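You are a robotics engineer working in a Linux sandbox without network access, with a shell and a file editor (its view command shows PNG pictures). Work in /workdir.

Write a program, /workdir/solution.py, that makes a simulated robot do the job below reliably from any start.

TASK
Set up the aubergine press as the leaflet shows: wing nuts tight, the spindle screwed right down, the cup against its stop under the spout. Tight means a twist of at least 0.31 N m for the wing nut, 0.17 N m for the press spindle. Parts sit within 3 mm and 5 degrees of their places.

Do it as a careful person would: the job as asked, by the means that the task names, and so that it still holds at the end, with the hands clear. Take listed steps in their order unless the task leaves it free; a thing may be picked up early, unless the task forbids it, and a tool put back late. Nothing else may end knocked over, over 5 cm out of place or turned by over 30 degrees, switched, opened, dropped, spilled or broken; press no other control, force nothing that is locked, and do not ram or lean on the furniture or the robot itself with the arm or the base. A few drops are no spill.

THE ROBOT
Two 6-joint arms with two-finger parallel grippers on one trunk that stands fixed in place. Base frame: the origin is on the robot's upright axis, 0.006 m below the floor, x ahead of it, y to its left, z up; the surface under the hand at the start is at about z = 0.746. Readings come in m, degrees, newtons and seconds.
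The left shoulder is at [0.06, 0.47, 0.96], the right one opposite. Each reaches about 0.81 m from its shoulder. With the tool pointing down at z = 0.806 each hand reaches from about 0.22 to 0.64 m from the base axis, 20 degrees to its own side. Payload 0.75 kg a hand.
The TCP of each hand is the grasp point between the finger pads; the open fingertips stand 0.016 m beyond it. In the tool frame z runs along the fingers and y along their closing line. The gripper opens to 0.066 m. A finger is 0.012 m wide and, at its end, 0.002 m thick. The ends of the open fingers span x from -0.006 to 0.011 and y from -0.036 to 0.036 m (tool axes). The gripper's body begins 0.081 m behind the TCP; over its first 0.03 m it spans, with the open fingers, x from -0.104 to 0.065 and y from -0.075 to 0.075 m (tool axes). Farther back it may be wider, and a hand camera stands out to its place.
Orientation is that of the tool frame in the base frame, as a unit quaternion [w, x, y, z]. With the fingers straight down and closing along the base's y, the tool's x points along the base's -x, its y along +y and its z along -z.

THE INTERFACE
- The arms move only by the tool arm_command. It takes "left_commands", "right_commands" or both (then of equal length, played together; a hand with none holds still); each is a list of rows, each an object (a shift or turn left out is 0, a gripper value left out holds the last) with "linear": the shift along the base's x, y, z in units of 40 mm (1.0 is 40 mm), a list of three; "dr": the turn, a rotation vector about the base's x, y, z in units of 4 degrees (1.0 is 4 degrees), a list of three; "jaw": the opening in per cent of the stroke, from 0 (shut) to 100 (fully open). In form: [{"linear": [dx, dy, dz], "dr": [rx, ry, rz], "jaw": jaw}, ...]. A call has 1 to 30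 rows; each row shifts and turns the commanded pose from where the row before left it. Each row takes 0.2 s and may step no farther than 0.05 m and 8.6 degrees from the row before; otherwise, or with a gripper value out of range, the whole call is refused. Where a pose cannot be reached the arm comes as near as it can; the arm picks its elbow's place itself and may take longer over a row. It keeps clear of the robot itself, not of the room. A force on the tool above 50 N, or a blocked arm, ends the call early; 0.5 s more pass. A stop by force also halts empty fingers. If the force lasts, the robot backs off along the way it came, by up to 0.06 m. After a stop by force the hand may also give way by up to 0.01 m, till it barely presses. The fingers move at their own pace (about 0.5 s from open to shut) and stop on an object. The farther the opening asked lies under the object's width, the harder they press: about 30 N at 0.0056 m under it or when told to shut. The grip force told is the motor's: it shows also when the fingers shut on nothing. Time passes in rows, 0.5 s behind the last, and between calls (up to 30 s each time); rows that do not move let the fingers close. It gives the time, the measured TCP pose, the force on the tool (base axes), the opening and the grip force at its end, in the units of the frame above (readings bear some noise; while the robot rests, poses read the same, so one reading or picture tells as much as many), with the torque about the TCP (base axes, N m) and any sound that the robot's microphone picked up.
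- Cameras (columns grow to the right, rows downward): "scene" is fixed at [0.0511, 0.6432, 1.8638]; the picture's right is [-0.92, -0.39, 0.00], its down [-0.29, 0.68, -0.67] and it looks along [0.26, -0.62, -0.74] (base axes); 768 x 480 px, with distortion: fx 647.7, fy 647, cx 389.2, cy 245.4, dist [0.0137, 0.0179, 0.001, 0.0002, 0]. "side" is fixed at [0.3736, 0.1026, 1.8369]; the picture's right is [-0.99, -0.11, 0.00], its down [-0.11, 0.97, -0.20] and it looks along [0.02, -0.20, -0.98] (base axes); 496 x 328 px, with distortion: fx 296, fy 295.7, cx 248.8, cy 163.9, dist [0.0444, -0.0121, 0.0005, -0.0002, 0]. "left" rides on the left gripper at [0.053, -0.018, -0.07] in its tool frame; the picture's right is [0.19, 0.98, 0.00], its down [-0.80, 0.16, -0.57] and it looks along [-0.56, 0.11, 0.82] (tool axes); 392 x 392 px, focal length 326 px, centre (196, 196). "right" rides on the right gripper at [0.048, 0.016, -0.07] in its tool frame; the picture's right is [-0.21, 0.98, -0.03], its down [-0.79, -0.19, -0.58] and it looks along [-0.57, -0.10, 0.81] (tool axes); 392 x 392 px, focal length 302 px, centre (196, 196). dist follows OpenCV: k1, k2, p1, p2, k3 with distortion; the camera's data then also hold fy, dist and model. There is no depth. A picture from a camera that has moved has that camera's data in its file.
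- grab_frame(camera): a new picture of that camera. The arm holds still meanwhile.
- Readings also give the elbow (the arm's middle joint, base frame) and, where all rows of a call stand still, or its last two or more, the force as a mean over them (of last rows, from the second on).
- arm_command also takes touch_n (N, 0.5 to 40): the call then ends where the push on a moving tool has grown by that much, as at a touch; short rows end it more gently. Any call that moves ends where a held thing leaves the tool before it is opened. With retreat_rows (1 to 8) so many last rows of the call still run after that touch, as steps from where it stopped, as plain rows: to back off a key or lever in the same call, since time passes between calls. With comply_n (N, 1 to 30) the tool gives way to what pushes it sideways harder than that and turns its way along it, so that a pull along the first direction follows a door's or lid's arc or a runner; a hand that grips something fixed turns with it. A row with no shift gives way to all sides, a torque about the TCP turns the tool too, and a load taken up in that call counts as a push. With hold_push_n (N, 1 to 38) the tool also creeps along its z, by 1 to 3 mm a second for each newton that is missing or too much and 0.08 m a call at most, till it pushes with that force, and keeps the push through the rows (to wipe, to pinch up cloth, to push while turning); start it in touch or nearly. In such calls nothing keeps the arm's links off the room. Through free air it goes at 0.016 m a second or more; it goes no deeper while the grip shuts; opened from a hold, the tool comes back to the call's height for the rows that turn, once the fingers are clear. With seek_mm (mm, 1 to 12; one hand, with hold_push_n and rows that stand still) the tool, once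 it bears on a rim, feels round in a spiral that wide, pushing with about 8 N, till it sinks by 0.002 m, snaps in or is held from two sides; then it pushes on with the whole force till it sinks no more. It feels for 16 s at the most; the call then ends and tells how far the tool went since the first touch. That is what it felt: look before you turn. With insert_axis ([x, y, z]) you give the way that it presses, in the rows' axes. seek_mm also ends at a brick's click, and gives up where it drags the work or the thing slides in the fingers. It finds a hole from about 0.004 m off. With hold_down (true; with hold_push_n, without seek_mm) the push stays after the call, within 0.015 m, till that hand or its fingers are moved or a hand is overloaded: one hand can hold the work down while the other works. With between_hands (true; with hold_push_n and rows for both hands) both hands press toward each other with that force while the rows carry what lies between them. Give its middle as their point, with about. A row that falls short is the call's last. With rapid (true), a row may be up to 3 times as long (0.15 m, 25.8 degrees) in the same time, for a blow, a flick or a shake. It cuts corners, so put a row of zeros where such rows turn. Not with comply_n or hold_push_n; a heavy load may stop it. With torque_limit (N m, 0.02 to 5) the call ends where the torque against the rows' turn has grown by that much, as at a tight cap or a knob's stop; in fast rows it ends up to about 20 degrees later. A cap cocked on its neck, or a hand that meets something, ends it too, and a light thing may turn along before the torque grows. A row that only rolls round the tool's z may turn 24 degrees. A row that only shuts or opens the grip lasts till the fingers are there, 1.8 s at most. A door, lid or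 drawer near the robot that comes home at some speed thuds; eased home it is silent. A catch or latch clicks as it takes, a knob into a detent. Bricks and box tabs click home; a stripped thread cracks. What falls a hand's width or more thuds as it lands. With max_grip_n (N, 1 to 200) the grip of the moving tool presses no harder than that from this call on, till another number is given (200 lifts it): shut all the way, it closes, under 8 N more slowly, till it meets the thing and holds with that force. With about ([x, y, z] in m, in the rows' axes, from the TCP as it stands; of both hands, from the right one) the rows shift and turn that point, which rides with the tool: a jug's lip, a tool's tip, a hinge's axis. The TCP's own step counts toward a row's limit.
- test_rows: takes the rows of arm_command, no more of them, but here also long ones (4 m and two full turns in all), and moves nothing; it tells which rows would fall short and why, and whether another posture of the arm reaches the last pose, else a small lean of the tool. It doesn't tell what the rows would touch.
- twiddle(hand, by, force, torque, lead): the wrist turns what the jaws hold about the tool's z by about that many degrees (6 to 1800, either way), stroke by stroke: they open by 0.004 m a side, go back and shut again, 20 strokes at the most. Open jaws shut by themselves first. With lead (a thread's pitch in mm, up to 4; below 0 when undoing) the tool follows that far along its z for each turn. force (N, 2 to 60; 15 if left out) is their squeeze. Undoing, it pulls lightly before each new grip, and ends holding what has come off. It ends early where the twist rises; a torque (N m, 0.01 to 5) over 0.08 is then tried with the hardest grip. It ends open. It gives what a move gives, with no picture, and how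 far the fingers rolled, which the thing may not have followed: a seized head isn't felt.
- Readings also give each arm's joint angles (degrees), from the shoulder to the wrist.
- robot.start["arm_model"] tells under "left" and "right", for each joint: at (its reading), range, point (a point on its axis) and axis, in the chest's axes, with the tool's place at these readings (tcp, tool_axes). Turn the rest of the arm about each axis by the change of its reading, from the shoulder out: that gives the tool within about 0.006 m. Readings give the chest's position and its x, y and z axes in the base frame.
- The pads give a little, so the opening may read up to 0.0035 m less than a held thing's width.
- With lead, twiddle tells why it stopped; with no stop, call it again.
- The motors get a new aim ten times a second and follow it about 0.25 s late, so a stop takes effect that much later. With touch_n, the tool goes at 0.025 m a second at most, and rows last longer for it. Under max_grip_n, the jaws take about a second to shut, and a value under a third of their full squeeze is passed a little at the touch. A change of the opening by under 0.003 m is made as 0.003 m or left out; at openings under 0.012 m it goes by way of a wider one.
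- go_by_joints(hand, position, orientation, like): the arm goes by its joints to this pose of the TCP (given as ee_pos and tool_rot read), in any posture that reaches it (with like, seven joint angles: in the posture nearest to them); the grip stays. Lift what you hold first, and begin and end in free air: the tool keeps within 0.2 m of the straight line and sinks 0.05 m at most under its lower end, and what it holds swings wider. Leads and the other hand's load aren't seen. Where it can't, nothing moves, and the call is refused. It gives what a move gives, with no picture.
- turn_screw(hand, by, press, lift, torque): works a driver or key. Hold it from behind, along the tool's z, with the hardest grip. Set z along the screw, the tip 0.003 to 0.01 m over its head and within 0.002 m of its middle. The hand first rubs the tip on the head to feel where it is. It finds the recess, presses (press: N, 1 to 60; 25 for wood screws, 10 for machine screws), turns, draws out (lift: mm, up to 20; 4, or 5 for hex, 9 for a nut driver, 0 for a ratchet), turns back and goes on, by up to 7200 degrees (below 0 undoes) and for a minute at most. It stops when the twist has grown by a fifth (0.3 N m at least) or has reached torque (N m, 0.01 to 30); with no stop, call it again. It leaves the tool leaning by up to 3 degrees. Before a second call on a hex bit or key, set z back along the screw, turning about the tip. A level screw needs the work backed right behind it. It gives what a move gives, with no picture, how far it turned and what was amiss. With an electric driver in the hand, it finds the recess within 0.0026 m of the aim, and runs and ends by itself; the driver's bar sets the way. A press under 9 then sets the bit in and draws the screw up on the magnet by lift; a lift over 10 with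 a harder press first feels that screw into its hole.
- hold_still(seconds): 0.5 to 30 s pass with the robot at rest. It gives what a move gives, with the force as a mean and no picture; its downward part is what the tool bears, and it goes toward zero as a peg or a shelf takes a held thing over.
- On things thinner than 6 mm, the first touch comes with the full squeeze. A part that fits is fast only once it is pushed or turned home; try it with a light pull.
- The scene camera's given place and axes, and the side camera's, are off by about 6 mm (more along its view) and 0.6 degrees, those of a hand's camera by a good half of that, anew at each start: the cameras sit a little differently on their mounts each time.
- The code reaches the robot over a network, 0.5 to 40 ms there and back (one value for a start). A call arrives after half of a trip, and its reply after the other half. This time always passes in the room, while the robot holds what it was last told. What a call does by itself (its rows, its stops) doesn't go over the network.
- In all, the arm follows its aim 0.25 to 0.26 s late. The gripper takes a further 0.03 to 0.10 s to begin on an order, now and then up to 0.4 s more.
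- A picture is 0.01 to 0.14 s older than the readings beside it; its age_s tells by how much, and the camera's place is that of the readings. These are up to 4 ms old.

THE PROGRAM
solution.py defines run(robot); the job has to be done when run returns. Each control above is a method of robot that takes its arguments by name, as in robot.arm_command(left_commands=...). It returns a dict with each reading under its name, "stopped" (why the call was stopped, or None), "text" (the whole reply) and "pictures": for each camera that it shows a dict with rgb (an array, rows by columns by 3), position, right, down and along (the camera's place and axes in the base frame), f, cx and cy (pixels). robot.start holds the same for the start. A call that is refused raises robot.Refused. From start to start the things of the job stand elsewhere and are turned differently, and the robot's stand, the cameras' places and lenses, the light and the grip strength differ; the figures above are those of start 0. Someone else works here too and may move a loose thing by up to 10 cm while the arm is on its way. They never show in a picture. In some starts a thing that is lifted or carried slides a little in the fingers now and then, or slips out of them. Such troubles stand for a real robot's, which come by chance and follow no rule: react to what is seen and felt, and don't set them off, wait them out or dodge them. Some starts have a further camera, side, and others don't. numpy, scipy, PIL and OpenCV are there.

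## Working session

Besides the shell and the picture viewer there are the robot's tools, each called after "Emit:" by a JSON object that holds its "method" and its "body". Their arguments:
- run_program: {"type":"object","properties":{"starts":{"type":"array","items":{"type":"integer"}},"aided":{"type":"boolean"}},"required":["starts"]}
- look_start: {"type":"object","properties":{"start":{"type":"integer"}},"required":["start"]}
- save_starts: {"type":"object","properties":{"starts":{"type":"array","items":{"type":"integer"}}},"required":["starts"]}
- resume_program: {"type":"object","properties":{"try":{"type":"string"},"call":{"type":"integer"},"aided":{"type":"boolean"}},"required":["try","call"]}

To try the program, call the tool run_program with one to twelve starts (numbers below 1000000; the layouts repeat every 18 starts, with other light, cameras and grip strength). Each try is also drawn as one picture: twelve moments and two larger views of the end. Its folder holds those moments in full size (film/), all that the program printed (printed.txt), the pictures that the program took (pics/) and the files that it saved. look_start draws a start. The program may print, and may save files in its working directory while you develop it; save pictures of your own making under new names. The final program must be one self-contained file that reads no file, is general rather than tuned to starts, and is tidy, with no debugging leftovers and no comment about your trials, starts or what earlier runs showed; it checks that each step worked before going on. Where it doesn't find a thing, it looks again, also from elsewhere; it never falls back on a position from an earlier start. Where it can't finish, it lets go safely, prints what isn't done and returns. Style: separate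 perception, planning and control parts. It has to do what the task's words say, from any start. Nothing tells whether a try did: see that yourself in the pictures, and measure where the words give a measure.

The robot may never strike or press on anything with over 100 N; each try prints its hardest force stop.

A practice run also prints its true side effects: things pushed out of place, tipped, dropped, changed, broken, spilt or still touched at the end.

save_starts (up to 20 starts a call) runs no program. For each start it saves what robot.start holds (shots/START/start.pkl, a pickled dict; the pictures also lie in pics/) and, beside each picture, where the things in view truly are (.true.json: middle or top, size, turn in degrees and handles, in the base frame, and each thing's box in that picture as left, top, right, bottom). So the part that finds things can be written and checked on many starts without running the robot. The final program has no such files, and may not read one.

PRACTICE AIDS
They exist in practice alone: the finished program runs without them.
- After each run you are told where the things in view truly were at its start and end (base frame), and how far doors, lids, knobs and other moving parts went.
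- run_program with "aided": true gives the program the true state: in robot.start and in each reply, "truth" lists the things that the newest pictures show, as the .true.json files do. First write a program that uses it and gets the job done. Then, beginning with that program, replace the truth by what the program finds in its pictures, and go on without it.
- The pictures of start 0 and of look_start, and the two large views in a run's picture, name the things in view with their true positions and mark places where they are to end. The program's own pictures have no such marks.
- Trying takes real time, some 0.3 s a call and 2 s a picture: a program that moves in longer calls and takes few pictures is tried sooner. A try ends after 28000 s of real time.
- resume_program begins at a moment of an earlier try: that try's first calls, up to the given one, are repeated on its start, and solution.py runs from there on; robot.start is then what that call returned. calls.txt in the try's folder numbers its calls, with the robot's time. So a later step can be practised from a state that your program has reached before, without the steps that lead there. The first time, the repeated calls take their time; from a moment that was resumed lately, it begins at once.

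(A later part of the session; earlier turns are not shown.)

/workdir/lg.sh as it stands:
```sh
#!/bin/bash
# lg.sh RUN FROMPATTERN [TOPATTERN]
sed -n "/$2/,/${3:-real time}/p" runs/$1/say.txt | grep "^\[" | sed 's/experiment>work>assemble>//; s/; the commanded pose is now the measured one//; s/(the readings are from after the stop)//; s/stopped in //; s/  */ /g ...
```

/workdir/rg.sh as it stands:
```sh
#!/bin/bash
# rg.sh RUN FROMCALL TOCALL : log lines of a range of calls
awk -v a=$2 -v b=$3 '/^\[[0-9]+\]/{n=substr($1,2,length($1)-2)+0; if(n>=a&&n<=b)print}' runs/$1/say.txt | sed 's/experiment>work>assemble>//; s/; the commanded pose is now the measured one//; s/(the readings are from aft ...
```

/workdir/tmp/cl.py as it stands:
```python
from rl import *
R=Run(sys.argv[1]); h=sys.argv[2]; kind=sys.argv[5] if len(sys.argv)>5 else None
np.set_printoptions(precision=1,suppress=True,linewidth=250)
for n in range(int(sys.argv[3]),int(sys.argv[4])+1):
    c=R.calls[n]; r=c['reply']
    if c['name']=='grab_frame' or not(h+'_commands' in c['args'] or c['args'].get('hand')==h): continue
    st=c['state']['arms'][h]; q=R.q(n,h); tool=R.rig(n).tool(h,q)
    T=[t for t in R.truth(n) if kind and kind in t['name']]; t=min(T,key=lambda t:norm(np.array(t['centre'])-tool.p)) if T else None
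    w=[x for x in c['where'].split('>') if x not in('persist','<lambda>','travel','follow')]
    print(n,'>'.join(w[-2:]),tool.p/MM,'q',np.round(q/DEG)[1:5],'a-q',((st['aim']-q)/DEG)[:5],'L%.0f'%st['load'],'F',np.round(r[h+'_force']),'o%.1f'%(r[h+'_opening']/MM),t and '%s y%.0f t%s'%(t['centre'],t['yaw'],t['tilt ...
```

```bash
cd /workdir && ./rg.sh 022_start26 1550 1937 | cut -c1-200 | head -90
```

```text
[1550] fit#353 crossbar [1548, 1550] q0.80 n275 d [ 0.02 -0.27 -0.29] [-0. 0. 0.]
[1550] fit#354 spindle [1548, 1550] q0.76 n146 d [-0.79 -1.52 0.77] [-0.16 0.11 20.48]
[1550] CHECK spindle [ -0.42 0.24 -18.78] tilt 0.1 [0.55, -0.069, 0.947] yaw 123.0 tilt 0 z [0.902, 0.992]
[1550] ===== cup clock 2487
[1550] LEG cup left 0.05 lean 30 cant 0 ((0, 0, 31), 0)
[1555] fit#355 cup [1555] q0.89 n218 d [ 0.08 0.17 -0.26] [ 0. -0. 0.]
[1557] fit#356 cup [1555, 1557] q0.92 n366 d [-0.17 -0.32 -0.09] [-0. 0. -0.]
[1562] fit#357 cup [1562] q0.81 n146 d [ 0.32 -0.1 -0.4 ] [-0. -0. -0.]
[1565] opening 50.8 for 51.4
[1566] load 0.5 [0.671, 0.266, 0.788] yaw -71.0 tilt 0 z [0.769, 0.808]
[1567] fit#358 cup left [1567] q0.75 n136 d [-0.55 0.13 0.17] [ 0.06 -0.55 0.46]
[1577] fit#359 press [1571, 1574, 1576] q0.63 n1498 d [-1. 0.83 -0.33] [-0. 0. 0.3]
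[1577] fit#360 cup left [1571, 1574, 1576] q0.81 n327 d [ 0.99 -0.22 -1.69] [0.64 0.77 0.64]
[1591] left -16.2 [0.43, -0.058, 0.775] yaw -76.0 tilt 0 z [0.756, 0.794]
[1600] centred [ 1.6 1.71 -0.35] [0.449, -0.06, 0.777] yaw -76.0 tilt 2 z [0.757, 0.797]
[1610] fit#361 press [1608, 1610] q0.80 n1064 d [ 0.75 -0.77 -0.43] [ 0. -0. -0.03]
[1610] fit#362 cup [1608, 1610] q0.89 n409 d [-3.78 -1.76 -0.59] [ 0.25 -0.05 -0. ]
[1610] CHECK cup [-4.54 -1.04 -0.16] tilt 0.3 [0.448, -0.061, 0.775] yaw -76.0 tilt 0 z [0.756, 0.794]
[1610] LEG cup left 0.09 lean 30 cant 0 ((0, 0, 31), 0)
[1613] fit#363 cup [1613] q0.86 n177 d [-0.09 -0.2 -0.17] [-0. -0. -0.]
[1615] fit#364 cup [1613, 1615] q0.90 n318 d [ 0.46 -0.06 -0.04] [-0. -0. -0.]
[1619] fit#365 cup [1619] q0.86 n146 d [ 0.14 -0.03 0.1 ] [-0. -0. 0.]
[1622] opening 51.0 for 51.4
[1626] load 7.7 [0.441, -0.052, 0.806] yaw -90.0 tilt 58 z [0.764, 0.847]
[1627] fit#366 cup left [1627] q0.38 n148 d [-3.8 -0.5 -3.68] [ -4.32 -11.17 3.46]
[1628] STOPPED row 3 (left hand): the force on the tool passed its limit at 50 N bring>insert>move>persist><lambda>>travel>follow
[1630] STOPPED row 4 (left hand): the force on the tool passed its limit at 50 N bring>insert>move>persist><lambda>>travel>follow
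[1632] STOPPED row 3 (left hand): the force on the tool passed its limit at 50 N bring>insert>move>persist><lambda>>travel>follow
[1633] MISHAP the left arm was stopped: row 3 (left hand): the force on the tool passed its limit at 50 N 
[1635] STOPPED row 4 (left hand): the force on the tool passed its limit at 50 N make_safe>put_back>insert>move>persist><lambda>>travel>follow
[1637] STOPPED row 3 (left hand): the force on the tool passed its limit at 50 N make_safe>put_back>insert>move>persist><lambda>>travel>follow
[1639] STOPPED row 4 (left hand): the force on the tool passed its limit at 50 N make_safe>put_back>insert>move>persist><lambda>>travel>follow
[1653] fit#367 press [1651, 1653] q0.77 n1012 d [ 0.12 0.39 -0.04] [ 0. 0. -0.05]
[1653] fit#368 cup [1651, 1653] q0.27 n406 d [ 3.01 -1.04 3.42] [ 0.5 -0.23 -0. ]
[1653] fit#369 cup [1651, 1653] q0.33 n394 d [-1.9 -2.87 7.86] [ 0.12 0.88 -0. ]
[1656] fit#370 press [1653, 1656] q0.76 n1104 d [-0.08 -0.15 -0.06] [ 0. 0. -0.04]
[1656] fit#371 cup [1653, 1656] q0.28 n348 d [-2.86 2.48 -4.41] [-1.22 1.31 -0. ]
[1656] fit#372 cup [1653, 1656] q0.39 n389 d [-0.3 3.98 10.96] [ 4.29 -3.36 0. ]
[1659] fit#373 press [1656, 1659] q0.76 n1180 d [ 0.14 -0.02 -0.03] [-0. 0. -0.08]
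[1659] fit#374 cup [1656, 1659] q0.30 n337 d [-3. 2.65 -4.36] [-1.15 1.09 -0. ]
[1659] fit#375 cup [1656, 1659] q0.36 n380 d [2.51 2.73 9.8 ] [ 0.32 -5.99 0. ]
[1668] fit#376 block [1662, 1664, 1666, 1667, 1668] q0.85 n397 d [-0.05 2.85 0.48] [ 0. -0. 0.65]
[1668] fit#377 cup [1662, 1664, 1666, 1667, 1668] q0.55 n214 d [ 1. -3.27 -0.01] [0. 0. 0.]
[1668] fit#378 cup [1662, 1664, 1666, 1667, 1668] q0.00 n0 d [0. 0. 0.] [0. 0. 0.]
[1668] fit#379 cup [1662, 1664, 1666, 1667, 1668] q0.30 n456 d [-0.83 -7.39 -0.17] [-0. -0. -0.]
[1668] fit#380 cup [1662, 1664, 1666, 1667, 1668] q0.42 n404 d [ 1.54 -1.12 0.25] [-0. -0. -0.]
[1668] CHECK cup [168.93 -96.71 -15.39] tilt 0.0 [0.442, -0.066, 0.781] yaw -71.0 tilt 86 z [0.749, 0.813]
[1668] LEG cup right 1.56 lean 43 cant 0 ((0, 0, 31), 0)
[1671] fit#381 cup [1671] q0.36 n106 d [ 0.12 -6.95 -0.02] [0. 0. 0.]
[1679] fit#382 block [1673, 1675, 1677, 1678, 1679] q0.86 n512 d [0.5 1.09 0.23] [-0. -0. 0.6]
[1679] fit#383 cup [1673, 1675, 1677, 1678, 1679] q0.46 n355 d [ 2.46 -0.99 -0.11] [-0. -0. 0.]
[1679] fit#384 cup [1673, 1675, 1677, 1678, 1679] q0.52 n390 d [-0.63 -1.84 0.09] [0. 0. 0.]
[1679] fit#385 cup [1673, 1675, 1677, 1678, 1679] q0.00 n0 d [0. 0. 0.] [0. 0. 0.]
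[1679] fit#386 cup [1673, 1675, 1677, 1678, 1679] q0.51 n416 d [2.94 0.28 0.57] [-0. -0. 0.]
[1734] MISHAP the cup is not to be found
[1734] LEG cup right 1.56 lean 43 cant 0 ((0, 0, 31), 0)
[1737] fit#392 cup [1737] q0.21 n194 d [ 0.33 -0.49 -0.19] [-0. -0. -0.]
[1745] fit#393 block [1739, 1741, 1743, 1744, 1745] q0.88 n516 d [-0.13 0.87 0.3 ] [0. 0. 0.27]
[1745] fit#394 cup [1739, 1741, 1743, 1744, 1745] q0.44 n373 d [ 2.45 -1.09 0.2 ] [ 0. -0. 0.]
[1745] fit#395 cup [1739, 1741, 1743, 1744, 1745] q0.27 n404 d [-0.05 0.77 -0.45] [-0. 0. -0.]
[1745] fit#396 cup [1739, 1741, 1743, 1744, 1745] q0.00 n0 d [0. 0. 0.] [0. 0. 0.]
[1745] fit#397 cup [1739, 1741, 1743, 1744, 1745] q0.40 n246 d [-0.42 -1.48 0.04] [0. 0. 0.]
[1801] MISHAP the cup is not to be found
[1801] LEG cup right 1.56 lean 43 cant 0 ((0, 0, 31), 0)
[1805] fit#403 cup [1805] q0.20 n194 d [ 1.66 -1.79 -0.17] [0. 0. 0.]
[1813] fit#404 block [1807, 1809, 1811, 1812, 1813] q0.87 n522 d [-0.14 1.12 0.31] [0. 0. 0.27]
[1813] fit#405 cup [1807, 1809, 1811, 1812, 1813] q0.44 n246 d [-2.47 3.36 -0.47] [ 0. -0. -0.]
[1813] fit#406 cup [1807, 1809, 1811, 1812, 1813] q0.31 n419 d [-0.33 -1.03 0.56] [-0. -0. 0.]
[1813] fit#407 cup [1807, 1809, 1811, 1812, 1813] q0.00 n0 d [0. 0. 0.] [0. 0. 0.]
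[1813] fit#408 cup [1807, 1809, 1811, 1812, 1813] q0.42 n395 d [ 0.67 -0.71 -0.09] [ 0. -0. -0.]
[1869] MISHAP the cup is not to be found
[1869] LEG cup right 1.56 lean 43 cant 0 ((0, 0, 31), 0)
[1872] fit#414 cup [1872] q0.19 n196 d [ 2.91 1.94 -0.56] [-0. 0. -0.]
[1880] fit#415 block [1874, 1876, 1878, 1879, 1880] q0.87 n510 d [-0.03 0.74 0.21] [0. 0. 0.31]
[1880] fit#416 cup [1874, 1876, 1878, 1879, 1880] q0.48 n255 d [-1.84 2.65 1.2 ] [-0. -0. 0.]
[1880] fit#417 cup [1874, 1876, 1878, 1879, 1880] q0.39 n362 d [ 3.82 -2.48 0.14] [ 0. -0. 0.]
[1880] fit#418 cup [1874, 1876, 1878, 1879, 1880] q0.23 n380 d [-1.34 2.08 -0.24] [-0. -0. 0.]
[1880] fit#419 cup [1874, 1876, 1878, 1879, 1880] q0.00 n0 d [0. 0. 0.] [0. 0. 0.]
[1936] MISHAP the cup is not to be found
[1937] clock 3215
[1937] Traceback (most recent call last):
[1937] real time 3388 s, cpu 142 s
```

```bash
cd /workdir && ./rg.sh 022_start35 1863 2200 | cut -c1-200 | head -90
```

```text
[1863] fit#467 crossbar [1861, 1863] q0.85 n319 d [-0.06 0.38 0.02] [-0. -0. 0.01]
[1863] fit#468 spindle [1861, 1863] q0.74 n148 d [ 0.84 2.17 -0.22] [ 0.08 0.9 13.14]
[1863] CHECK spindle [ 0.18 0.11 -19.01] tilt 0.3 [0.568, -0.017, 0.95] yaw 71.0 tilt 0 z [0.903, 0.997]
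[1863] ===== cup clock 2828
[1863] LEG cup left 0.05 lean 30 cant 0 ((0, 0, 31), 0)
[1868] fit#469 cup [1868] q0.83 n217 d [ 0.33 -0.3 -0.03] [ 0. -0. -0.]
[1870] fit#470 cup [1868, 1870] q0.87 n344 d [-0.29 -0.01 -0.08] [ 0. 0. -0.]
[1875] fit#471 cup [1875] q0.81 n119 d [ 0.24 -0.12 0.17] [ 0. -0. -0.]
[1879] opening 52.5 for 53.4
[1880] load 0.2 [0.674, 0.309, 0.786] yaw -138.0 tilt 1 z [0.766, 0.806]
[1881] fit#472 cup left [1881] q0.55 n122 d [-0.02 0.42 -0.41] [ 0.5 3.43 -0.28]
[1890] fit#473 press [1885, 1887, 1889] q0.57 n1419 d [0.05 0.02 0.08] [0. 0. 0.05]
[1890] fit#474 cup left [1885, 1887, 1889] q0.72 n301 d [ 0.55 -0.03 0.83] [-0.59 -2.22 0.74]
[1903] left -19.4 [0.444, -0.015, 0.771] yaw -134.0 tilt 0 z [0.752, 0.791]
[1912] centred [ 0.97 0.31 -1.49] [0.466, -0.017, 0.775] yaw -134.0 tilt 4 z [0.752, 0.797]
[1922] fit#475 press [1920, 1922] q0.72 n1125 d [-0.05 -0.37 0.56] [ 0. 0. -0.02]
[1922] fit#476 cup [1920, 1922] q0.81 n436 d [-7.11 -2.11 0.63] [ 0.13 -0.18 -0. ]
[1922] CHECK cup [-7.06 -1.78 0.08] tilt 0.2 [0.459, -0.017, 0.771] yaw -119.0 tilt 0 z [0.752, 0.791]
[1922] LEG cup left 0.09 lean 30 cant 0 ((0, 0, 31), 0)
[1925] fit#477 cup [1925] q0.81 n219 d [-0.98 -0.25 0.19] [-0. -0. -0.]
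[1927] fit#478 cup [1925, 1927] q0.88 n288 d [ 1.09 0.38 -0.42] [ 0. -0. -0.]
[1931] fit#479 cup [1931] q0.85 n123 d [-0.02 -0.18 -0.06] [-0. 0. 0.]
[1933] opening 53.1 for 53.4
[1937] load 7.3 [0.451, -0.009, 0.801] yaw -114.0 tilt 54 z [0.766, 0.837]
[1938] fit#480 cup left [1938] q0.37 n143 d [-4.01 -0.07 -2.72] [ -5.4 -11.52 1.79]
[1947] fit#481 press [1941, 1943, 1945] q0.55 n1368 d [-0.26 -0.04 -0.73] [-0. 0. 0.18]
[1947] fit#482 cup left [1941, 1943, 1945] q0.24 n322 d [ 0.12 -0.4 -0.24] [-2.9 0.66 2.23]
[1947] fit#483 cup left [1941, 1943, 1945] q0.25 n354 d [-19.96 13.33 -4.28] [-0.39 2.33 -9.26]
[1956] fit#484 press [1950, 1952, 1954] q0.56 n1753 d [ 0.1 -0.74 -0.47] [-0. -0. -0.03]
[1956] fit#485 cup left [1950, 1952, 1954] q0.33 n337 d [-0.69 -0.8 -0.01] [ 4.15 -5.53 -3.82]
[1956] fit#486 cup left [1950, 1952, 1954] q0.32 n327 d [-16.76 -0.97 -12.54] [9.85 4.95 2.18]
[1965] fit#487 press [1959, 1961, 1963] q0.54 n1426 d [-0.3 -0.01 -0.41] [-0. -0. 0.19]
[1965] fit#488 cup left [1959, 1961, 1963] q0.26 n318 d [ 0.27 -0.84 -0.87] [-4.42 -2.16 1.82]
[1965] fit#489 cup left [1959, 1961, 1963] q0.37 n282 d [ -2.07 -9.4 -13.24] [-13.38 3.23 0.48]
[1973] fit#490 press [1968, 1970, 1972] q0.55 n1756 d [ 0.21 -0.57 -0.87] [-0. 0. -0.02]
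[1973] fit#491 cup left [1968, 1970, 1972] q0.34 n332 d [-0.91 -1.07 0.1 ] [ 5.24 -3.28 -2.78]
[1973] fit#492 cup left [1968, 1970, 1972] q0.31 n321 d [-12.98 0.47 -13.44] [8.39 8.68 0.92]
[1973] MISHAP the cup does not go into its seat
[1983] fit#493 cup left [1977, 1979, 1981] q0.40 n398 d [ 6.51 -2.87 3.71] [1.16 1.21 0.62]
[1983] fit#494 cup left [1977, 1979, 1981] q0.31 n392 d [4.55 5.35 8.8 ] [-1.56 -6.12 1.49]
[1992] fit#495 cup left [1986, 1988, 1990] q0.37 n401 d [ 6.47 -2.19 4.39] [ 0.48 1.65 -0.87]
[1992] fit#496 cup left [1986, 1988, 1990] q0.34 n375 d [ 9.41 11.45 6.35] [ 0.84 -6.06 6.15]
[2001] fit#497 cup left [1995, 1997, 1999] q0.36 n357 d [ 5.34 -2.81 4. ] [ 0.6 2.26 -0.29]
[2001] fit#498 cup left [1995, 1997, 1999] q0.39 n394 d [ 6.61 -15.62 3.19] [-0.43 1.83 -1.74]
[2010] fit#499 cup left [2004, 2006, 2008] q0.41 n387 d [ 3.9 -2.06 3.85] [1.88 0.92 1.52]
[2010] fit#500 cup left [2004, 2006, 2008] q0.41 n388 d [ 4.59 -1.48 3.66] [2.9 0.63 2.99]
[2023] fit#501 press [2021, 2023] q0.75 n1066 d [0. 0.54 0.11] [0. 0. 0.07]
[2023] fit#502 cup [2021, 2023] q0.25 n350 d [-0.99 -3.26 -2.22] [ 0.55 -0.32 0. ]
[2023] fit#503 cup [2021, 2023] q0.23 n415 d [-4.63 -3.22 10.53] [-0.28 1.79 -0. ]
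[2025] fit#504 press [2023, 2025] q0.76 n965 d [ 0.49 0.57 -0.19] [0. 0. 0.04]
[2025] fit#505 cup [2023, 2025] q0.21 n340 d [ 7.38 -3.03 -0.36] [ 0.92 -0.62 0. ]
[2025] fit#506 cup [2023, 2025] q0.24 n339 d [14.42 2.79 -0.84] [ 2.43 -0.87 -0. ]
[2028] fit#507 press [2025, 2028] q0.75 n1096 d [-0.33 -0.32 0.06] [ 0. 0. -0.02]
[2028] fit#508 cup [2025, 2028] q0.18 n342 d [ 4.36 -2.29 -0.29] [0.2 0.05 0. ]
[2028] fit#509 cup [2025, 2028] q0.30 n334 d [21.58 -5.38 -1.18] [10.6 1.36 -0. ]
[2036] fit#510 block [2030, 2032, 2034, 2035, 2036] q0.90 n325 d [-0.58 -0.32 -0.15] [-0. 0. -0.07]
[2036] fit#511 cup [2030, 2032, 2034, 2035, 2036] q0.50 n303 d [-0.46 -2.79 0.46] [-0. 0. -0.]
[2036] fit#512 cup [2030, 2032, 2034, 2035, 2036] q0.36 n279 d [ 0.43 2.98 -0.09] [-0. 0. 0.]
[2036] fit#513 cup [2030, 2032, 2034, 2035, 2036] q0.51 n221 d [2.39 2.91 0.1 ] [-0. -0. 0.]
[2036] fit#514 cup [2030, 2032, 2034, 2035, 2036] q0.37 n144 d [-1.41 -2.39 0. ] [-0. -0. 0.]
[2091] CHECK cup [-261.46 -137.75 -16.39] tilt 0.0 [0.201, -0.149, 0.762] yaw 45.0 tilt 86 z [0.728, 0.795]
[2091] LEG cup right 0.37 lean 30 cant 0 ((0, 0, 31), 0)
[2094] fit#520 cup [2094] q0.34 n220 d [ 0.8 5.61 -0.07] [-0. 0. 0.]
[2102] fit#521 block [2096, 2098, 2100, 2101, 2102] q0.85 n408 d [-0.66 0.09 0.27] [ 0. -0. -0.24]
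[2102] fit#522 cup [2096, 2098, 2100, 2101, 2102] q0.41 n1067 d [-1.06 -0.05 -0.8 ] [-0. -0. 0.]
[2102] fit#523 cup [2096, 2098, 2100, 2101, 2102] q0.44 n422 d [ 0.29 0.95 -0.55] [ 0. -0. -0.]
[2102] fit#524 cup [2096, 2098, 2100, 2101, 2102] q0.39 n647 d [8.01 1.21 0.79] [ 0. -0. -0.]
[2102] fit#525 cup [2096, 2098, 2100, 2101, 2102] q0.41 n114 d [4.92 1.32 0.3 ] [-0. 0. 0.]
[2158] LEG cup right 0.37 lean 30 cant 0 ((0, 0, 31), 0)
[2161] fit#531 cup [2161] q0.36 n220 d [-1.22 0.1 -0.07] [ 0. 0. -0.]
[2169] fit#532 block [2163, 2165, 2167, 2168, 2169] q0.85 n405 d [-0.62 0.06 0.21] [ 0. -0. -0.21]
[2169] fit#533 cup [2163, 2165, 2167, 2168, 2169] q0.41 n1068 d [-1.29 -0.76 -0.33] [-0. -0. 0.]
[2169] fit#534 cup [2163, 2165, 2167, 2168, 2169] q0.43 n403 d [ 0.26 1.21 -0.77] [ 0. -0. -0.]
[2169] fit#535 cup [2163, 2165, 2167, 2168, 2169] q0.30 n127 d [-4.03 -2.54 -0.17] [0. 0. 0.]
[2169] fit#536 cup [2163, 2165, 2167, 2168, 2169] q0.40 n119 d [4.87 0.59 0.1 ] [0. 0. 0.]
```

```bash
cd /workdir && ./py tmp/cl.py 022_start26 left 1560 1607 cup; ./py tmp/cl.py 022_start35 left 1890 1919 cup; for r in 21 22 24 28; do ./lg.sh 022_start$r "===== cup" | grep -v "fit#" | cut -c1-160; done
```

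```text
1560 reach>relax [675.8 266.8 807. ] q [52. 62. 10. 37.] a-q [-0.1 -0.4 -0.4  0.3 -0.3] L0 F [ 4. -2. -1.] o65.9 [0.671, 0.266, 0.76] y-71 t0 
1561 settle>nudge [675.4 269.5 804.4] q [52. 62. 10. 37.] a-q [-0.1 -0.4 -0.3  0.   0.3] L0 F [-8.  2.  4.] o65.9 [0.671, 0.266, 0.76] y-71 t0 
1563 <lambda> [673.2 270.2 776.1] q [54. 62. 10. 35.] a-q [ 0.  -0.5 -0.1  0.7 -0.5] L0 F [-8.  2.  4.] o65.9 [0.671, 0.266, 0.76] y-71 t0 
1564 settle>nudge [673.6 269.2 775.5] q [54. 63. 11. 34.] a-q [ 0.  -1.7 -0.7  0.1  0.1] L0 F [15. -5. -3.] o65.9 [0.671, 0.266, 0.76] y-71 t0 
1565 grasp>jaws [673.7 268.8 775.5] q [54. 63. 11. 34.] a-q [-0.  -1.7 -0.8 -0.1  0.3] L0 F [12. -3. -1.] o50.8 [0.671, 0.266, 0.76] y-71 t0 
1566 <lambda> [673.6 268.8 803.6] q [52. 63. 10. 37.] a-q [ 0.  -3.2 -0.8 -0.2  0.3] L0 F [ 4. -2. -9.] o50.8 [0.671, 0.266, 0.788] y-71 t0 
1568 <lambda> [401.5  -9.6 878.3] q [ 35.  79. -19.  40.] a-q [ -0.5  16.1 -19.5   0.9   2. ] L1 F [-9. 15.  0.] o50.8 [0.397, -0.011, 0.863] y-75 t1 
1569 <lambda> [433.8 -54.9 816.1] q [ 52.  60. -19.  42.] a-q [-0.2 -0.5 -0.9  0.2  0.2] L1 F [-12.  19.   3.] o50.8 [0.429, -0.056, 0.801] y-75 t0 
1570 insert>relax [434.5 -55.  816.8] q [ 52.  60. -19.  42.] a-q [-0.2 -0.5 -0.7  0.4 -0. ] L1 F [ 5. -8. -1.] o50.8 [0.43, -0.056, 0.801] y-75 t0 
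1578 <lambda> [434.7 -54.1 805.1] q [ 53.  61. -21.  41.] a-q [ 0.2 -0.3 -0.6 -0.1 -0.5] L1 F [-3.  8.  5.] o50.8 [0.43, -0.055, 0.79] y-74 t0 
1579 enter>relax [434.9 -53.3 804.8] q [ 53.  61. -21.  41.] a-q [ 0.2 -0.3 -0.6  0.1 -0.7] L1 F [-4.  6. -2.] o50.8 [0.43, -0.054, 0.789] y-74 t0 
1580 settle>nudge [434.9 -56.  799.1] q [ 53.  61. -21.  40.] a-q [ 0.  -0.8 -0.2  0.1 -0.3] L1 F [-10.  18.   3.] o50.8 [0.43, -0.057, 0.784] y-74 t0 
1581 lower>nudge [435.1 -57.1 797.8] q [ 54.  60. -21.  39.] a-q [-0.  -0.5 -0.2 -0.  -0.4] L1 F [-2.  3.  5.] o50.8 [0.431, -0.058, 0.782] y-74 t1 
1582 lower>nudge [434.8 -55.9 793.4] q [ 54.  61. -21.  39.] a-q [ 0.  -0.6 -0.3 -0.  -0.2] L1 F [-8. 16.  4.] o50.8 [0.43, -0.057, 0.778] y-74 t0 
1583 lower>nudge [435.2 -56.2 790.6] q [ 54.  60. -21.  39.] a-q [-0.  -0.7  0.1  0.1 -0.9] L1 F [-9. 16.  6.] o50.8 [0.43, -0.057, 0.775] y-74 t0 
1584 lower>nudge [435.5 -57.4 790.4] q [ 55.  60. -21.  39.] a-q [ 0.  -0.3 -0.3 -0.2 -0.3] L1 F [-8. 13.  7.] o50.8 [0.431, -0.059, 0.775] y-74 t0 
1585 lower>nudge [436.  -57.7 788.9] q [ 55.  60. -21.  39.] a-q [ 0.  -0.1  0.  -0.  -0.3] L1 F [-10.  17.   7.] o50.6 [0.431, -0.059, 0.775] y-75 t0 
1586 lower>nudge [436.  -57.7 788.9] q [ 55.  60. -21.  39.] a-q [ 0.   0.1 -0.3  0.3  0.3] L1 F [-1.  2.  8.] o50.4 [0.431, -0.059, 0.775] y-75 t0 
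1587 lower>nudge [436.2 -57.8 785.6] q [ 55.  60. -21.  39.] a-q [ 0.1  0.2 -0.1  0.2  0.5] L1 F [-7. 14.  9.] o50.1 [0.431, -0.059, 0.775] y-75 t0 
1588 lower>nudge [435.6 -57.4 782. ] q [ 56.  59. -21.  39.] a-q [-0.   0.2 -0.2  0.3  0.3] L1 F [-8. 15.  9.] o49.7 [0.43, -0.058, 0.775] y-75 t0 
1589 lower>nudge [435.5 -57.2 780.9] q [ 56.  59. -21.  39.] a-q [ 0.   0.2 -0.1 -0.2 -0.3] L1 F [-8. 14. 10.] o49.4 [0.43, -0.058, 0.775] y-75 t0 
1590 lower>nudge [435.5 -57.2 780.8] q [ 56.  59. -21.  39.] a-q [ 0.   0.3 -0.3 -0.1 -0.2] L1 F [-8. 14.  9.] o49.4 [0.43, -0.058, 0.775] y-75 t0 
1591 lower>nudge [435.8 -57.4 774.4] q [ 57.  59. -21.  39.] a-q [ 0.  -0.2  0.3 -0.1 -0.2] L1 F [-1.  0.  8.] o48.4 [0.43, -0.058, 0.775] y-76 t0 
1592 <lambda> [454.3 -59.  777.5] q [ 59.  55. -19.  40.] a-q [-0.  -0.7 -0.2 -0.6 -0.2] L1 F [-13.  20.   4.] o48.4 [0.449, -0.059, 0.778] y-76 t1 
1593 settle>nudge [455.6 -60.1 777.1] q [ 59.  54. -20.  40.] a-q [-0.1 -0.6  0.1 -0.6 -0.6] L1 F [-5.  6.  6.] o48.4 [0.45, -0.061, 0.778] y-76 t1 
1594 settle>nudge [456.5 -59.5 779.5] q [ 59.  53. -19.  41.] a-q [-0.2 -2.   0.5 -1.1 -0.7] L1 F [-9. 12. -1.] o48.4 [0.451, -0.06, 0.78] y-76 t1 
1595 settle>nudge [456.1 -59.7 778.1] q [ 59.  54. -20.  40.] a-q [-0.2 -0.3 -0.4  0.   0.1] L1 F [-2.  3.  6.] o48.4 [0.45, -0.06, 0.779] y-76 t1 
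1596 settle>nudge [455.4 -59.6 777. ] q [ 59.  54. -21.  40.] a-q [-0.4 -0.3 -0.4 -0.2 -0.1] L1 F [-6.  5.  7.] o48.4 [0.45, -0.06, 0.778] y-76 t1 
1597 settle>nudge [455.3 -59.6 777. ] q [ 59.  54. -20.  40.] a-q [-0.5 -0.4  0.  -0.4 -0.5] L1 F [-6.  9.  5.] o48.4 [0.45, -0.06, 0.778] y-76 t1 
1598 settle>nudge [455.3 -59.7 776.9] q [ 59.  54. -20.  40.] a-q [-0.5 -1.9 -0.2 -0.4 -0.1] L1 F [-3.  2. -2.] o48.4 [0.45, -0.06, 0.778] y-76 t1 
1599 settle>nudge [455.2 -59.9 776.2] q [ 59.  54. -21.  40.] a-q [-0.6 -0.4 -0.3  0.1  0. ] L1 F [-2. -2.  7.] o48.4 [0.449, -0.061, 0.777] y-76 t2 
1600 settle>nudge [455.1 -59.8 776.2] q [ 59.  54. -21.  40.] a-q [-0.6 -1.8 -0.3 -0.2  0.2] L1 F [  8. -18.  -2.] o48.4 [0.449, -0.06, 0.777] y-76 t2 
1601 let_go>relax [455.  -59.8 776.3] q [ 59.  54. -21.  40.] a-q [-0.6 -1.9 -0.1 -0.3 -0.1] L0 F [-7. 12. -2.] o48.4 [0.449, -0.061, 0.777] y-76 t2 
1602 let_go>jaws [452.9 -63.  777.2] q [ 59.  54. -21.  40.] a-q [-0.3 -1.8 -0.2  0.   0.1] L0 F [  7. -15.  -2.] o56.3 [0.448, -0.061, 0.775] y-76 t0 
1603 let_go>jaws [450.  -65.8 777.3] q [ 59.  54. -21.  39.] a-q [-0.6 -1.8 -0.2 -0.1  0.3] L0 F [  4. -13.  -2.] o65.5 [0.448, -0.061, 0.775] y-76 t0 
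1604 <lambda> [450.7 -65.9 805.1] q [ 56.  54. -20.  42.] a-q [ 0.  -3.3 -0.4  0.1 -0.3] L0 F [ 1.  0. -8.] o66.0 [0.448, -0.061, 0.775] y-76 t0 
1605 <lambda> [431.9 -53.5 837.9] q [ 51.  56. -16.  49.] a-q [ 0.1 -3.  -0.4  0.1  0.3] L0 F [ 14. -22.  -6.] o66.0 [0.448, -0.061, 0.775] y-76 t0 
1606 in_place>jaws [431.9 -53.5 837.9] q [ 51.  56. -16.  49.] a-q [ 0.1 -3.  -0.4  0.1  0.3] L0 F [ 14. -22.  -5.] o66.0 [0.448, -0.061, 0.775] y-76 t0 
1607 <lambda> [388.2 -21.6 838.5] q [ 41.  73. -13.  45.] a-q [ 0.1 -3.1  0.3  0.2 -0.4] L0 F [ 11. -19.  -4.] o66.0 [0.448, -0.061, 0.775] y-76 t0 
1891 <lambda> [442.6 -12.9 804.6] q [ 47.  73. -22.  34.] a-q [-0.2 -0.5 -0.9  0.3  0.2] L0 F [-14.  18.   2.] o52.5 [0.443, -0.015, 0.786] y-139 t2 
1892 enter>relax [442.9 -13.1 805.2] q [ 47.  73. -22.  34.] a-q [-0.2 -0.5 -0.8  0.5  0.2] L0 F [ 4. -7.  0.] o52.5 [0.444, -0.016, 0.786] y-139 t2 
1893 lower>nudge [442.  -12.  800.1] q [ 47.  73. -23.  34.] a-q [-0.  -0.6 -0.4  0.  -0.1] L0 F [-8. 11.  2.] o52.5 [0.443, -0.014, 0.781] y-138 t1 
1894 lower>nudge [443.2 -13.6 796.9] q [ 48.  73. -23.  34.] a-q [ 0.  -0.5 -0.2 -0.1 -0.2] L0 F [-2.  4.  4.] o52.5 [0.444, -0.016, 0.778] y-139 t2 
1895 lower>nudge [442.2 -13.5 793.8] q [ 48.  73. -23.  33.] a-q [ 0.  -0.3 -0.4 -0.5  0. ] L0 F [-6.  7.  4.] o52.5 [0.443, -0.016, 0.775] y-138 t2 
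1896 lower>nudge [442.1 -13.4 791.2] q [ 48.  72. -23.  33.] a-q [ 0.  -0.4 -0.2 -0.7 -0.1] L0 F [-3.  3.  5.] o52.5 [0.443, -0.016, 0.772] y-139 t1 
1897 lower>nudge [442.5 -13.5 790.4] q [ 49.  72. -23.  33.] a-q [ 0.  -0.1 -0.3 -0.6 -0.5] L0 F [-9. 11.  7.] o52.5 [0.443, -0.016, 0.772] y-139 t0 
1898 lower>nudge [443.5 -13.5 790. ] q [ 49.  73. -24.  33.] a-q [-0.1  0.3 -0.5  0.7  0.2] L0 F [-7. 12.  8.] o52.5 [0.444, -0.015, 0.771] y-138 t0 
1899 lower>nudge [443.  -12.6 785.7] q [ 49.  73. -24.  33.] a-q [ 0.   0.4 -0.3  0.3 -0.1] L0 F [-9. 14.  9.] o51.5 [0.444, -0.015, 0.771] y-134 t0 
1900 lower>nudge [443.9 -14.9 785.5] q [ 49.  73. -24.  32.] a-q [ 0.   0.4 -0.3  0.2  0.2] L0 F [-3.  4. 10.] o51.5 [0.444, -0.017, 0.771] y-134 t0 
1901 lower>nudge [443.  -13.6 780.8] q [ 50.  72. -24.  32.] a-q [ 0.   0.4 -0.2 -0.   0.3] L0 F [-8. 14. 10.] o50.9 [0.444, -0.016, 0.771] y-134 t0 
1902 lower>nudge [443.2 -14.3 780.6] q [ 50.  72. -24.  32.] a-q [-0.   0.5 -0.2  0.  -0.1] L0 F [-7.  9. 12.] o50.9 [0.444, -0.017, 0.771] y-134 t0 
1903 lower>nudge [442.1 -12.  771.1] q [ 51.  72. -25.  32.] a-q [-0.   0.3 -0.5  0.5  0.1] L0 F [-10.  15.   8.] o49.6 [0.444, -0.015, 0.771] y-134 t0 
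1904 <lambda> [460.1 -14.1 772.1] q [ 53.  68. -22.  33.] a-q [-0.5 -0.5 -0.6  0.6 -0.4] L0 F [-16.  19.   6.] o49.6 [0.462, -0.017, 0.772] y-134 t0 
1905 settle>nudge [462.4 -14.1 772.7] q [ 53.  68. -22.  33.] a-q [-0.5 -1.7 -0.4 -0.3 -0.6] L0 F [ 3. -7.  1.] o49.6 [0.464, -0.017, 0.773] y-134 t3 
1906 settle>nudge [462.9 -14.1 772.8] q [ 53.  68. -22.  32.] a-q [-0.6 -1.7 -0.4  0.1 -0.8] L0 F [-1. -2.  1.] o49.6 [0.465, -0.017, 0.774] y-134 t4 
1907 settle>nudge [464.  -13.7 773.3] q [ 53.  68. -23.  32.] a-q [-0.2 -1.7 -0.4 -0.7 -0.2] L0 F [-8.  9. -0.] o49.6 [0.466, -0.017, 0.774] y-134 t4 
1908 settle>nudge [464.  -13.7 773.3] q [ 53.  68. -23.  32.] a-q [-0.5 -1.7 -0.4 -0.2 -0.3] L0 F [-2. -0.  0.] o49.6 [0.466, -0.017, 0.774] y-134 t4 
1909 settle>nudge [464.  -13.7 773.3] q [ 53.  68. -23.  32.] a-q [-0.5 -1.7 -0.4 -0.2 -0.3] L0 F [-3. -1. -0.] o49.6 [0.466, -0.017, 0.774] y-134 t4 
1910 settle>nudge [464.  -13.7 773.3] q [ 53.  68. -23.  32.] a-q [-0.5 -1.7 -0.4 -0.2 -0.3] L0 F [-2.  0. -0.] o49.6 [0.466, -0.017, 0.774] y-134 t4 
1911 settle>nudge [464.  -13.7 773.3] q [ 53.  68. -23.  32.] a-q [-0.6 -1.7 -0.4 -0.2 -0.3] L0 F [ 2. -4. -1.] o49.6 [0.466, -0.017, 0.774] y-134 t4 
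1912 settle>nudge [464.5 -13.6 774.1] q [ 53.  68. -23.  33.] a-q [-0.6 -1.7 -0.1 -0.3 -0.6] L0 F [-6.  4. -1.] o49.6 [0.466, -0.017, 0.775] y-134 t4 
1913 let_go>relax [464.6 -13.6 774.2] q [ 53.  68. -23.  33.] a-q [-0.6 -1.7 -0.1 -0.3 -0.6] L0 F [ 6. -9. -2.] o49.6 [0.466, -0.017, 0.775] y-134 t4 
1914 let_go>jaws [461.8 -16.6 774.3] q [ 53.  68. -23.  32.] a-q [-0.3 -1.7 -0.4 -0.   0.2] L0 F [ 1. -4. -2.] o57.6 [0.46, -0.016, 0.771] y-119 t0 
1915 let_go>jaws [459.1 -19.4 774.8] q [ 53.  68. -23.  32.] a-q [-0.6 -1.6 -0.5 -0.3  0.4] L0 F [-3.  1. -3.] o65.3 [0.46, -0.016, 0.771] y-119 t0 
1916 <lambda> [457.6 -19.8 802.1] q [ 50.  68. -21.  35.] a-q [-0.1 -3.  -0.6 -0.1 -0.1] L0 F [ 2. -3. -8.] o65.9 [0.46, -0.017, 0.771] y-119 t0 
1917 <lambda> [438.6  -6.8 834.2] q [ 44.  70. -15.  42.] a-q [ 0.  -2.9 -0.1 -0.2 -0.3] L0 F [ 5. -6. -7.] o65.9 [0.459, -0.017, 0.771] y-119 t0 
1918 in_place>jaws [438.5  -6.5 834. ] q [ 44.  70. -15.  43.] a-q [ 0.  -2.9 -0.2 -0.1 -0.3] L0 F [ 2. -2. -8.] o65.9 [0.459, -0.017, 0.771] y-119 t0 
1919 <lambda> [398.9  20.9 838.7] q [ 37.  82. -11.  41.] a-q [ 0.2 -2.9  0.4 -0.1 -0.3] L0 F [ 12. -16.  -5.] o65.9 [0.459, -0.017, 0.771] y-119 t0 
[1888] ===== cup clock 2972
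[1888] LEG cup left 0.20 lean 38 cant 0 ((0, 0, 31), 0)
[1903] opening 53.9 for 54.8
[1904] load 0.1 [0.682, 0.294, 0.783] yaw -100.0 tilt 0 z [0.763, 0.804]
[1925] left -0.1 [0.43, -0.067, 0.77] yaw -137.0 tilt 1 z [0.749, 0.791]
[1930] centred [ 0.43 -0.64 -0.05] [0.452, -0.068, 0.772] yaw -137.0 tilt 1 z [0.751, 0.793]
[1940] CHECK cup [-0.51 0.35 0.46] tilt 0.6 [0.451, -0.067, 0.769] yaw -137.0 tilt 0 z [0.749, 0.79]
[1942] clock 3079
[1942] real time 3480 s, cpu 132 s
[1798] ===== cup clock 2859
[1798] LEG cup left 0.88 lean 43 cant 0 ((0, 0, 31), 0)
[1813] opening 54.2 for 54.4
[1814] load 0.5 [0.717, 0.219, 0.787] yaw -100.0 tilt 0 z [0.767, 0.808]
[1816] STOPPED row 8 (left hand): the held thing left the tool bring>insert>move>persist><lambda>>travel>follow
[1817] MISHAP the left arm was stopped: row 8 (left hand): the held thing left the tool
[1832] LEG cup left 0.90 lean 43 cant 0 ((0, 0, 31), 0)
[1844] opening 53.4 for 54.4
[1845] load 0.6 [0.713, 0.206, 0.787] yaw -109.0 tilt 1 z [0.766, 0.807]
[1867] left -1.5 [0.452, -0.084, 0.778] yaw -103.0 tilt 0 z [0.758, 0.798]
[1869] centred [-0.02 -0.19 0.59] [0.475, -0.086, 0.779] yaw -103.0 tilt 0 z [0.758, 0.799]
[1879] CHECK cup [-1.63 0.19 0.24] tilt 0.2 [0.473, -0.086, 0.778] yaw -103.0 tilt 0 z [0.758, 0.798]
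[1881] clock 3017
[1881] real time 3372 s, cpu 160 s
[1523] ===== cup clock 2513
[1523] LEG cup left 0.17 lean 30 cant 0 ((0, 0, 31), 0)
[1538] opening 54.4 for 54.9
[1539] load 0.1 [0.581, 0.398, 0.787] yaw -83.0 tilt 0 z [0.766, 0.807]
[1562] left 0.2 [0.431, -0.016, 0.774] yaw -153.0 tilt 0 z [0.753, 0.794]
[1565] centred [-0.3 0.29 -0.42] [0.453, -0.014, 0.775] yaw -153.0 tilt 3 z [0.753, 0.798]
[1575] CHECK cup [ 0.54 0.1 -0.08] tilt 0.6 [0.453, -0.014, 0.774] yaw -153.0 tilt 0 z [0.753, 0.794]
[1578] clock 2620
[1578] real time 2966 s, cpu 119 s
[3885] ===== cup clock 5387
[3885] LEG cup left 0.32 lean 38 cant 0 ((0, 0, 31), 0)
[3897] opening 50.3 for 51.2
[3898] load 0.3 [0.714, 0.272, 0.782] yaw -58.0 tilt 0 z [0.763, 0.802]
[3920] left -0.2 [0.459, -0.003, 0.771] yaw -37.0 tilt 0 z [0.752, 0.79]
[3923] centred [-0.35 -0.02 1.26] [0.479, -0.003, 0.771] yaw -37.0 tilt 0 z [0.752, 0.791]
[3934] CHECK cup [-1.43 -0.53 0.24] tilt 0.2 [0.479, -0.003, 0.771] yaw -37.0 tilt 0 z [0.752, 0.79]
[3936] clock 5487
[3936] real time 6183 s, cpu 150 s
```

```bash
cd /workdir && for f in runs/*/say.txt; do awk -v f=$f '/=====|LEG/{last=$0} /left the tool/{print f, "|", last, "|", $1, $NF}' $f; done | cut -c1-220; echo; for f in runs/*/say.txt; do echo -n "$(dirname $f | sed 's/runs.//'):$(grep -c '\] load ' $f) "; done; echo; cat runs/0{1[2-9],2}*/say.txt | awk '/LEG/{k=$3; if(k=="first"||k=="second")k=$4; r=($0~/relay/)?"R":""} /\] left /{a[k r]=a[k r]" "$3} END{for(k in a)print k,a[k]}'
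```

```text
runs/014_start0/say.txt | [585] LEG second nut left 0.11 relay lean 15 cant 0 ((0, 0, 8.5), 0) | [599] experiment>work>assemble>bring>take>lift>slide>travel>follow
runs/014_start0/say.txt | [585] LEG second nut left 0.11 relay lean 15 cant 0 ((0, 0, 8.5), 0) | [600] one
runs/014_start0/say.txt | [655] LEG second nut right 0.06  lean 15 cant 0 ((0, 0, 8.5), 0) | [706] experiment>work>assemble>bring>insert>engage>slide>travel>follow
runs/014_start0/say.txt | [655] LEG second nut right 0.06  lean 15 cant 0 ((0, 0, 8.5), 0) | [707] one
runs/014_start10/say.txt | [731] LEG second nut right 0.47  lean 34 cant 0 ((0, 0, 8.5), 0) | [1007] experiment>work>assemble>tighten>screw_down>stroke>swing>travel>follow
runs/014_start16/say.txt | [212] LEG second tube right 0.18  lean 50 cant 0 ((0, 0, 140), 0) | [225] experiment>work>assemble>bring>take>lift>slide>travel>follow
runs/014_start16/say.txt | [212] LEG second tube right 0.18  lean 50 cant 0 ((0, 0, 140), 0) | [226] one
runs/014_start6/say.txt | [327] LEG crossbar right 1.75  lean 49 cant 0 ((-28, 0, 9), 0) | [347] experiment>work>assemble>bring>insert>move>travel>follow
runs/014_start6/say.txt | [327] LEG crossbar right 1.75  lean 49 cant 0 ((-28, 0, 9), 0) | [348] one
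runs/014_start6/say.txt | [477] LEG first nut left 1.56  lean 40 cant 0 ((0, 0, 8.5), 0) | [896] experiment>work>assemble>tighten>screw_down>stroke>swing>travel>follow
runs/014_start6/say.txt | [477] LEG first nut left 1.56  lean 40 cant 0 ((0, 0, 8.5), 0) | [897] one
runs/014_start9/say.txt | [507] LEG first nut right 1.32  lean 46 cant 0 ((0, 0, 8.5), 0) | [960] experiment>work>assemble>tighten>screw_down>stroke>swing>travel>follow
runs/014_start9/say.txt | [507] LEG first nut right 1.32  lean 46 cant 0 ((0, 0, 8.5), 0) | [961] one
runs/022_start22/say.txt | [1798] LEG cup left 0.88  lean 43 cant 0 ((0, 0, 31), 0) | [1816] experiment>work>assemble>bring>insert>move>persist><lambda>>travel>follow
runs/022_start22/say.txt | [1798] LEG cup left 0.88  lean 43 cant 0 ((0, 0, 31), 0) | [1817] one
runs/022_start28/say.txt | [58] LEG basket left 2.32  lean 45 cant 0 ((0, 47.4, 72), 0) | [72] experiment>work>assemble>bring>take>lift>slide>persist><lambda>>travel>follow
runs/022_start28/say.txt | [58] LEG basket left 2.32  lean 45 cant 0 ((0, 47.4, 72), 0) | [73] one

013_start0:0 013_start10:0 013_start13:0 013_start15:0 013_start2:0 013_start3:0 013_start4:0 013_start5:0 013_start7:0 013_start9:0 014_start0:9 014_start10:10 014_start11:10 014_start12:8 014_start16:6 014_start17:7 014_start4:0 014_start5:0 014_start6:13 014_start8:9 014_start9:14 015_start12:0 016_start12:0 017_start12:0 018_start12:0 019_start12:0 020_start12:0 021_start12:4 022_start18:0 022_start21:11 022_start22:14 022_start24:11 022_start26:13 022_start28:13 022_start34:0 022_start35:12 
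crossbar  2.7 -0.1 -0.0 1.2 -0.3 -0.0 -0.2 0.9 0.1 -0.3 0.3 -0.3 0.0 0.9 -0.0 0.2 0.3 0.2 -0.1 1.4 0.6
spindle  -9.0 -8.5 -10.1 -1.1 -1.0 -9.6 -8.9 -10.7 -8.2 -8.5 -8.5 -10.3
basket  0.5 0.4 1.1 0.6 1.3 0.5 2.1 -0.4 0.4 0.2 0.7 -0.1 0.5 0.2 0.4 -0.4 0.6 -1.3 0.9 0.3
nut  -2.0 -1.2 -0.6 0.0 -0.1 -0.1 0.7 -0.4 0.2 1.5 0.6 -6.2 0.8 -0.0 0.7 0.5 0.1 1.4 2.4 -0.5 -0.2 0.2 -1.3 -0.4 0.6 -1.1 -1.9 0.7 0.0 0.7 0.9 0.3 -2.1 0.8 -0.4
tubeR  -0.3 0.9 0.5 0.9 0.9 0.2 -0.3 0.6 0.1 -0.0 -0.0 2.2 1.0 1.7 -0.5 1.2
nutR  0.3 0.4 0.0 0.3 1.0 0.3 2.0 0.3 0.5 0.6 -0.3 0.4 0.8 0.2 -0.8
crossbarR  0.2
tube  -0.7 0.2 -0.2 -1.0 -0.8 1.4 -0.3 0.0 -0.2 0.1 -0.5 -0.8 -0.8 0.2 -0.5 0.1 -0.9 -0.1 -1.3 -0.3 -0.1 1.2 -0.2 1.7 0.2 -0.9 0.0 -0.8 1.3 -0.4 -1.0 -0.0 -1.4 -0.7 -0.8 -6.1 -0.1 -0.5 -0.8 -1.2 -1.2 0.1 0.1 -0.7 0.2 -1.2
plunger  0.1 -0.2 0.8 -0.2 -0.3 1.0 0.4 1.5 0.7 -0.4 -0.4 -0.1 -0.3 0.9 -0.2 2.3 0.6 0.6 -0.3 -0.6 0.5 1.2 -0.2 -0.3 -0.0 -0.5 -0.8 -1.8 -0.3 -1.1
cup  -6.4 0.0 -0.1 -1.5 0.2 -16.2 -0.2 -19.4
basketR  0.7 1.3 -0.2 -0.5 1.3
plungerR  0.7 0.6
```

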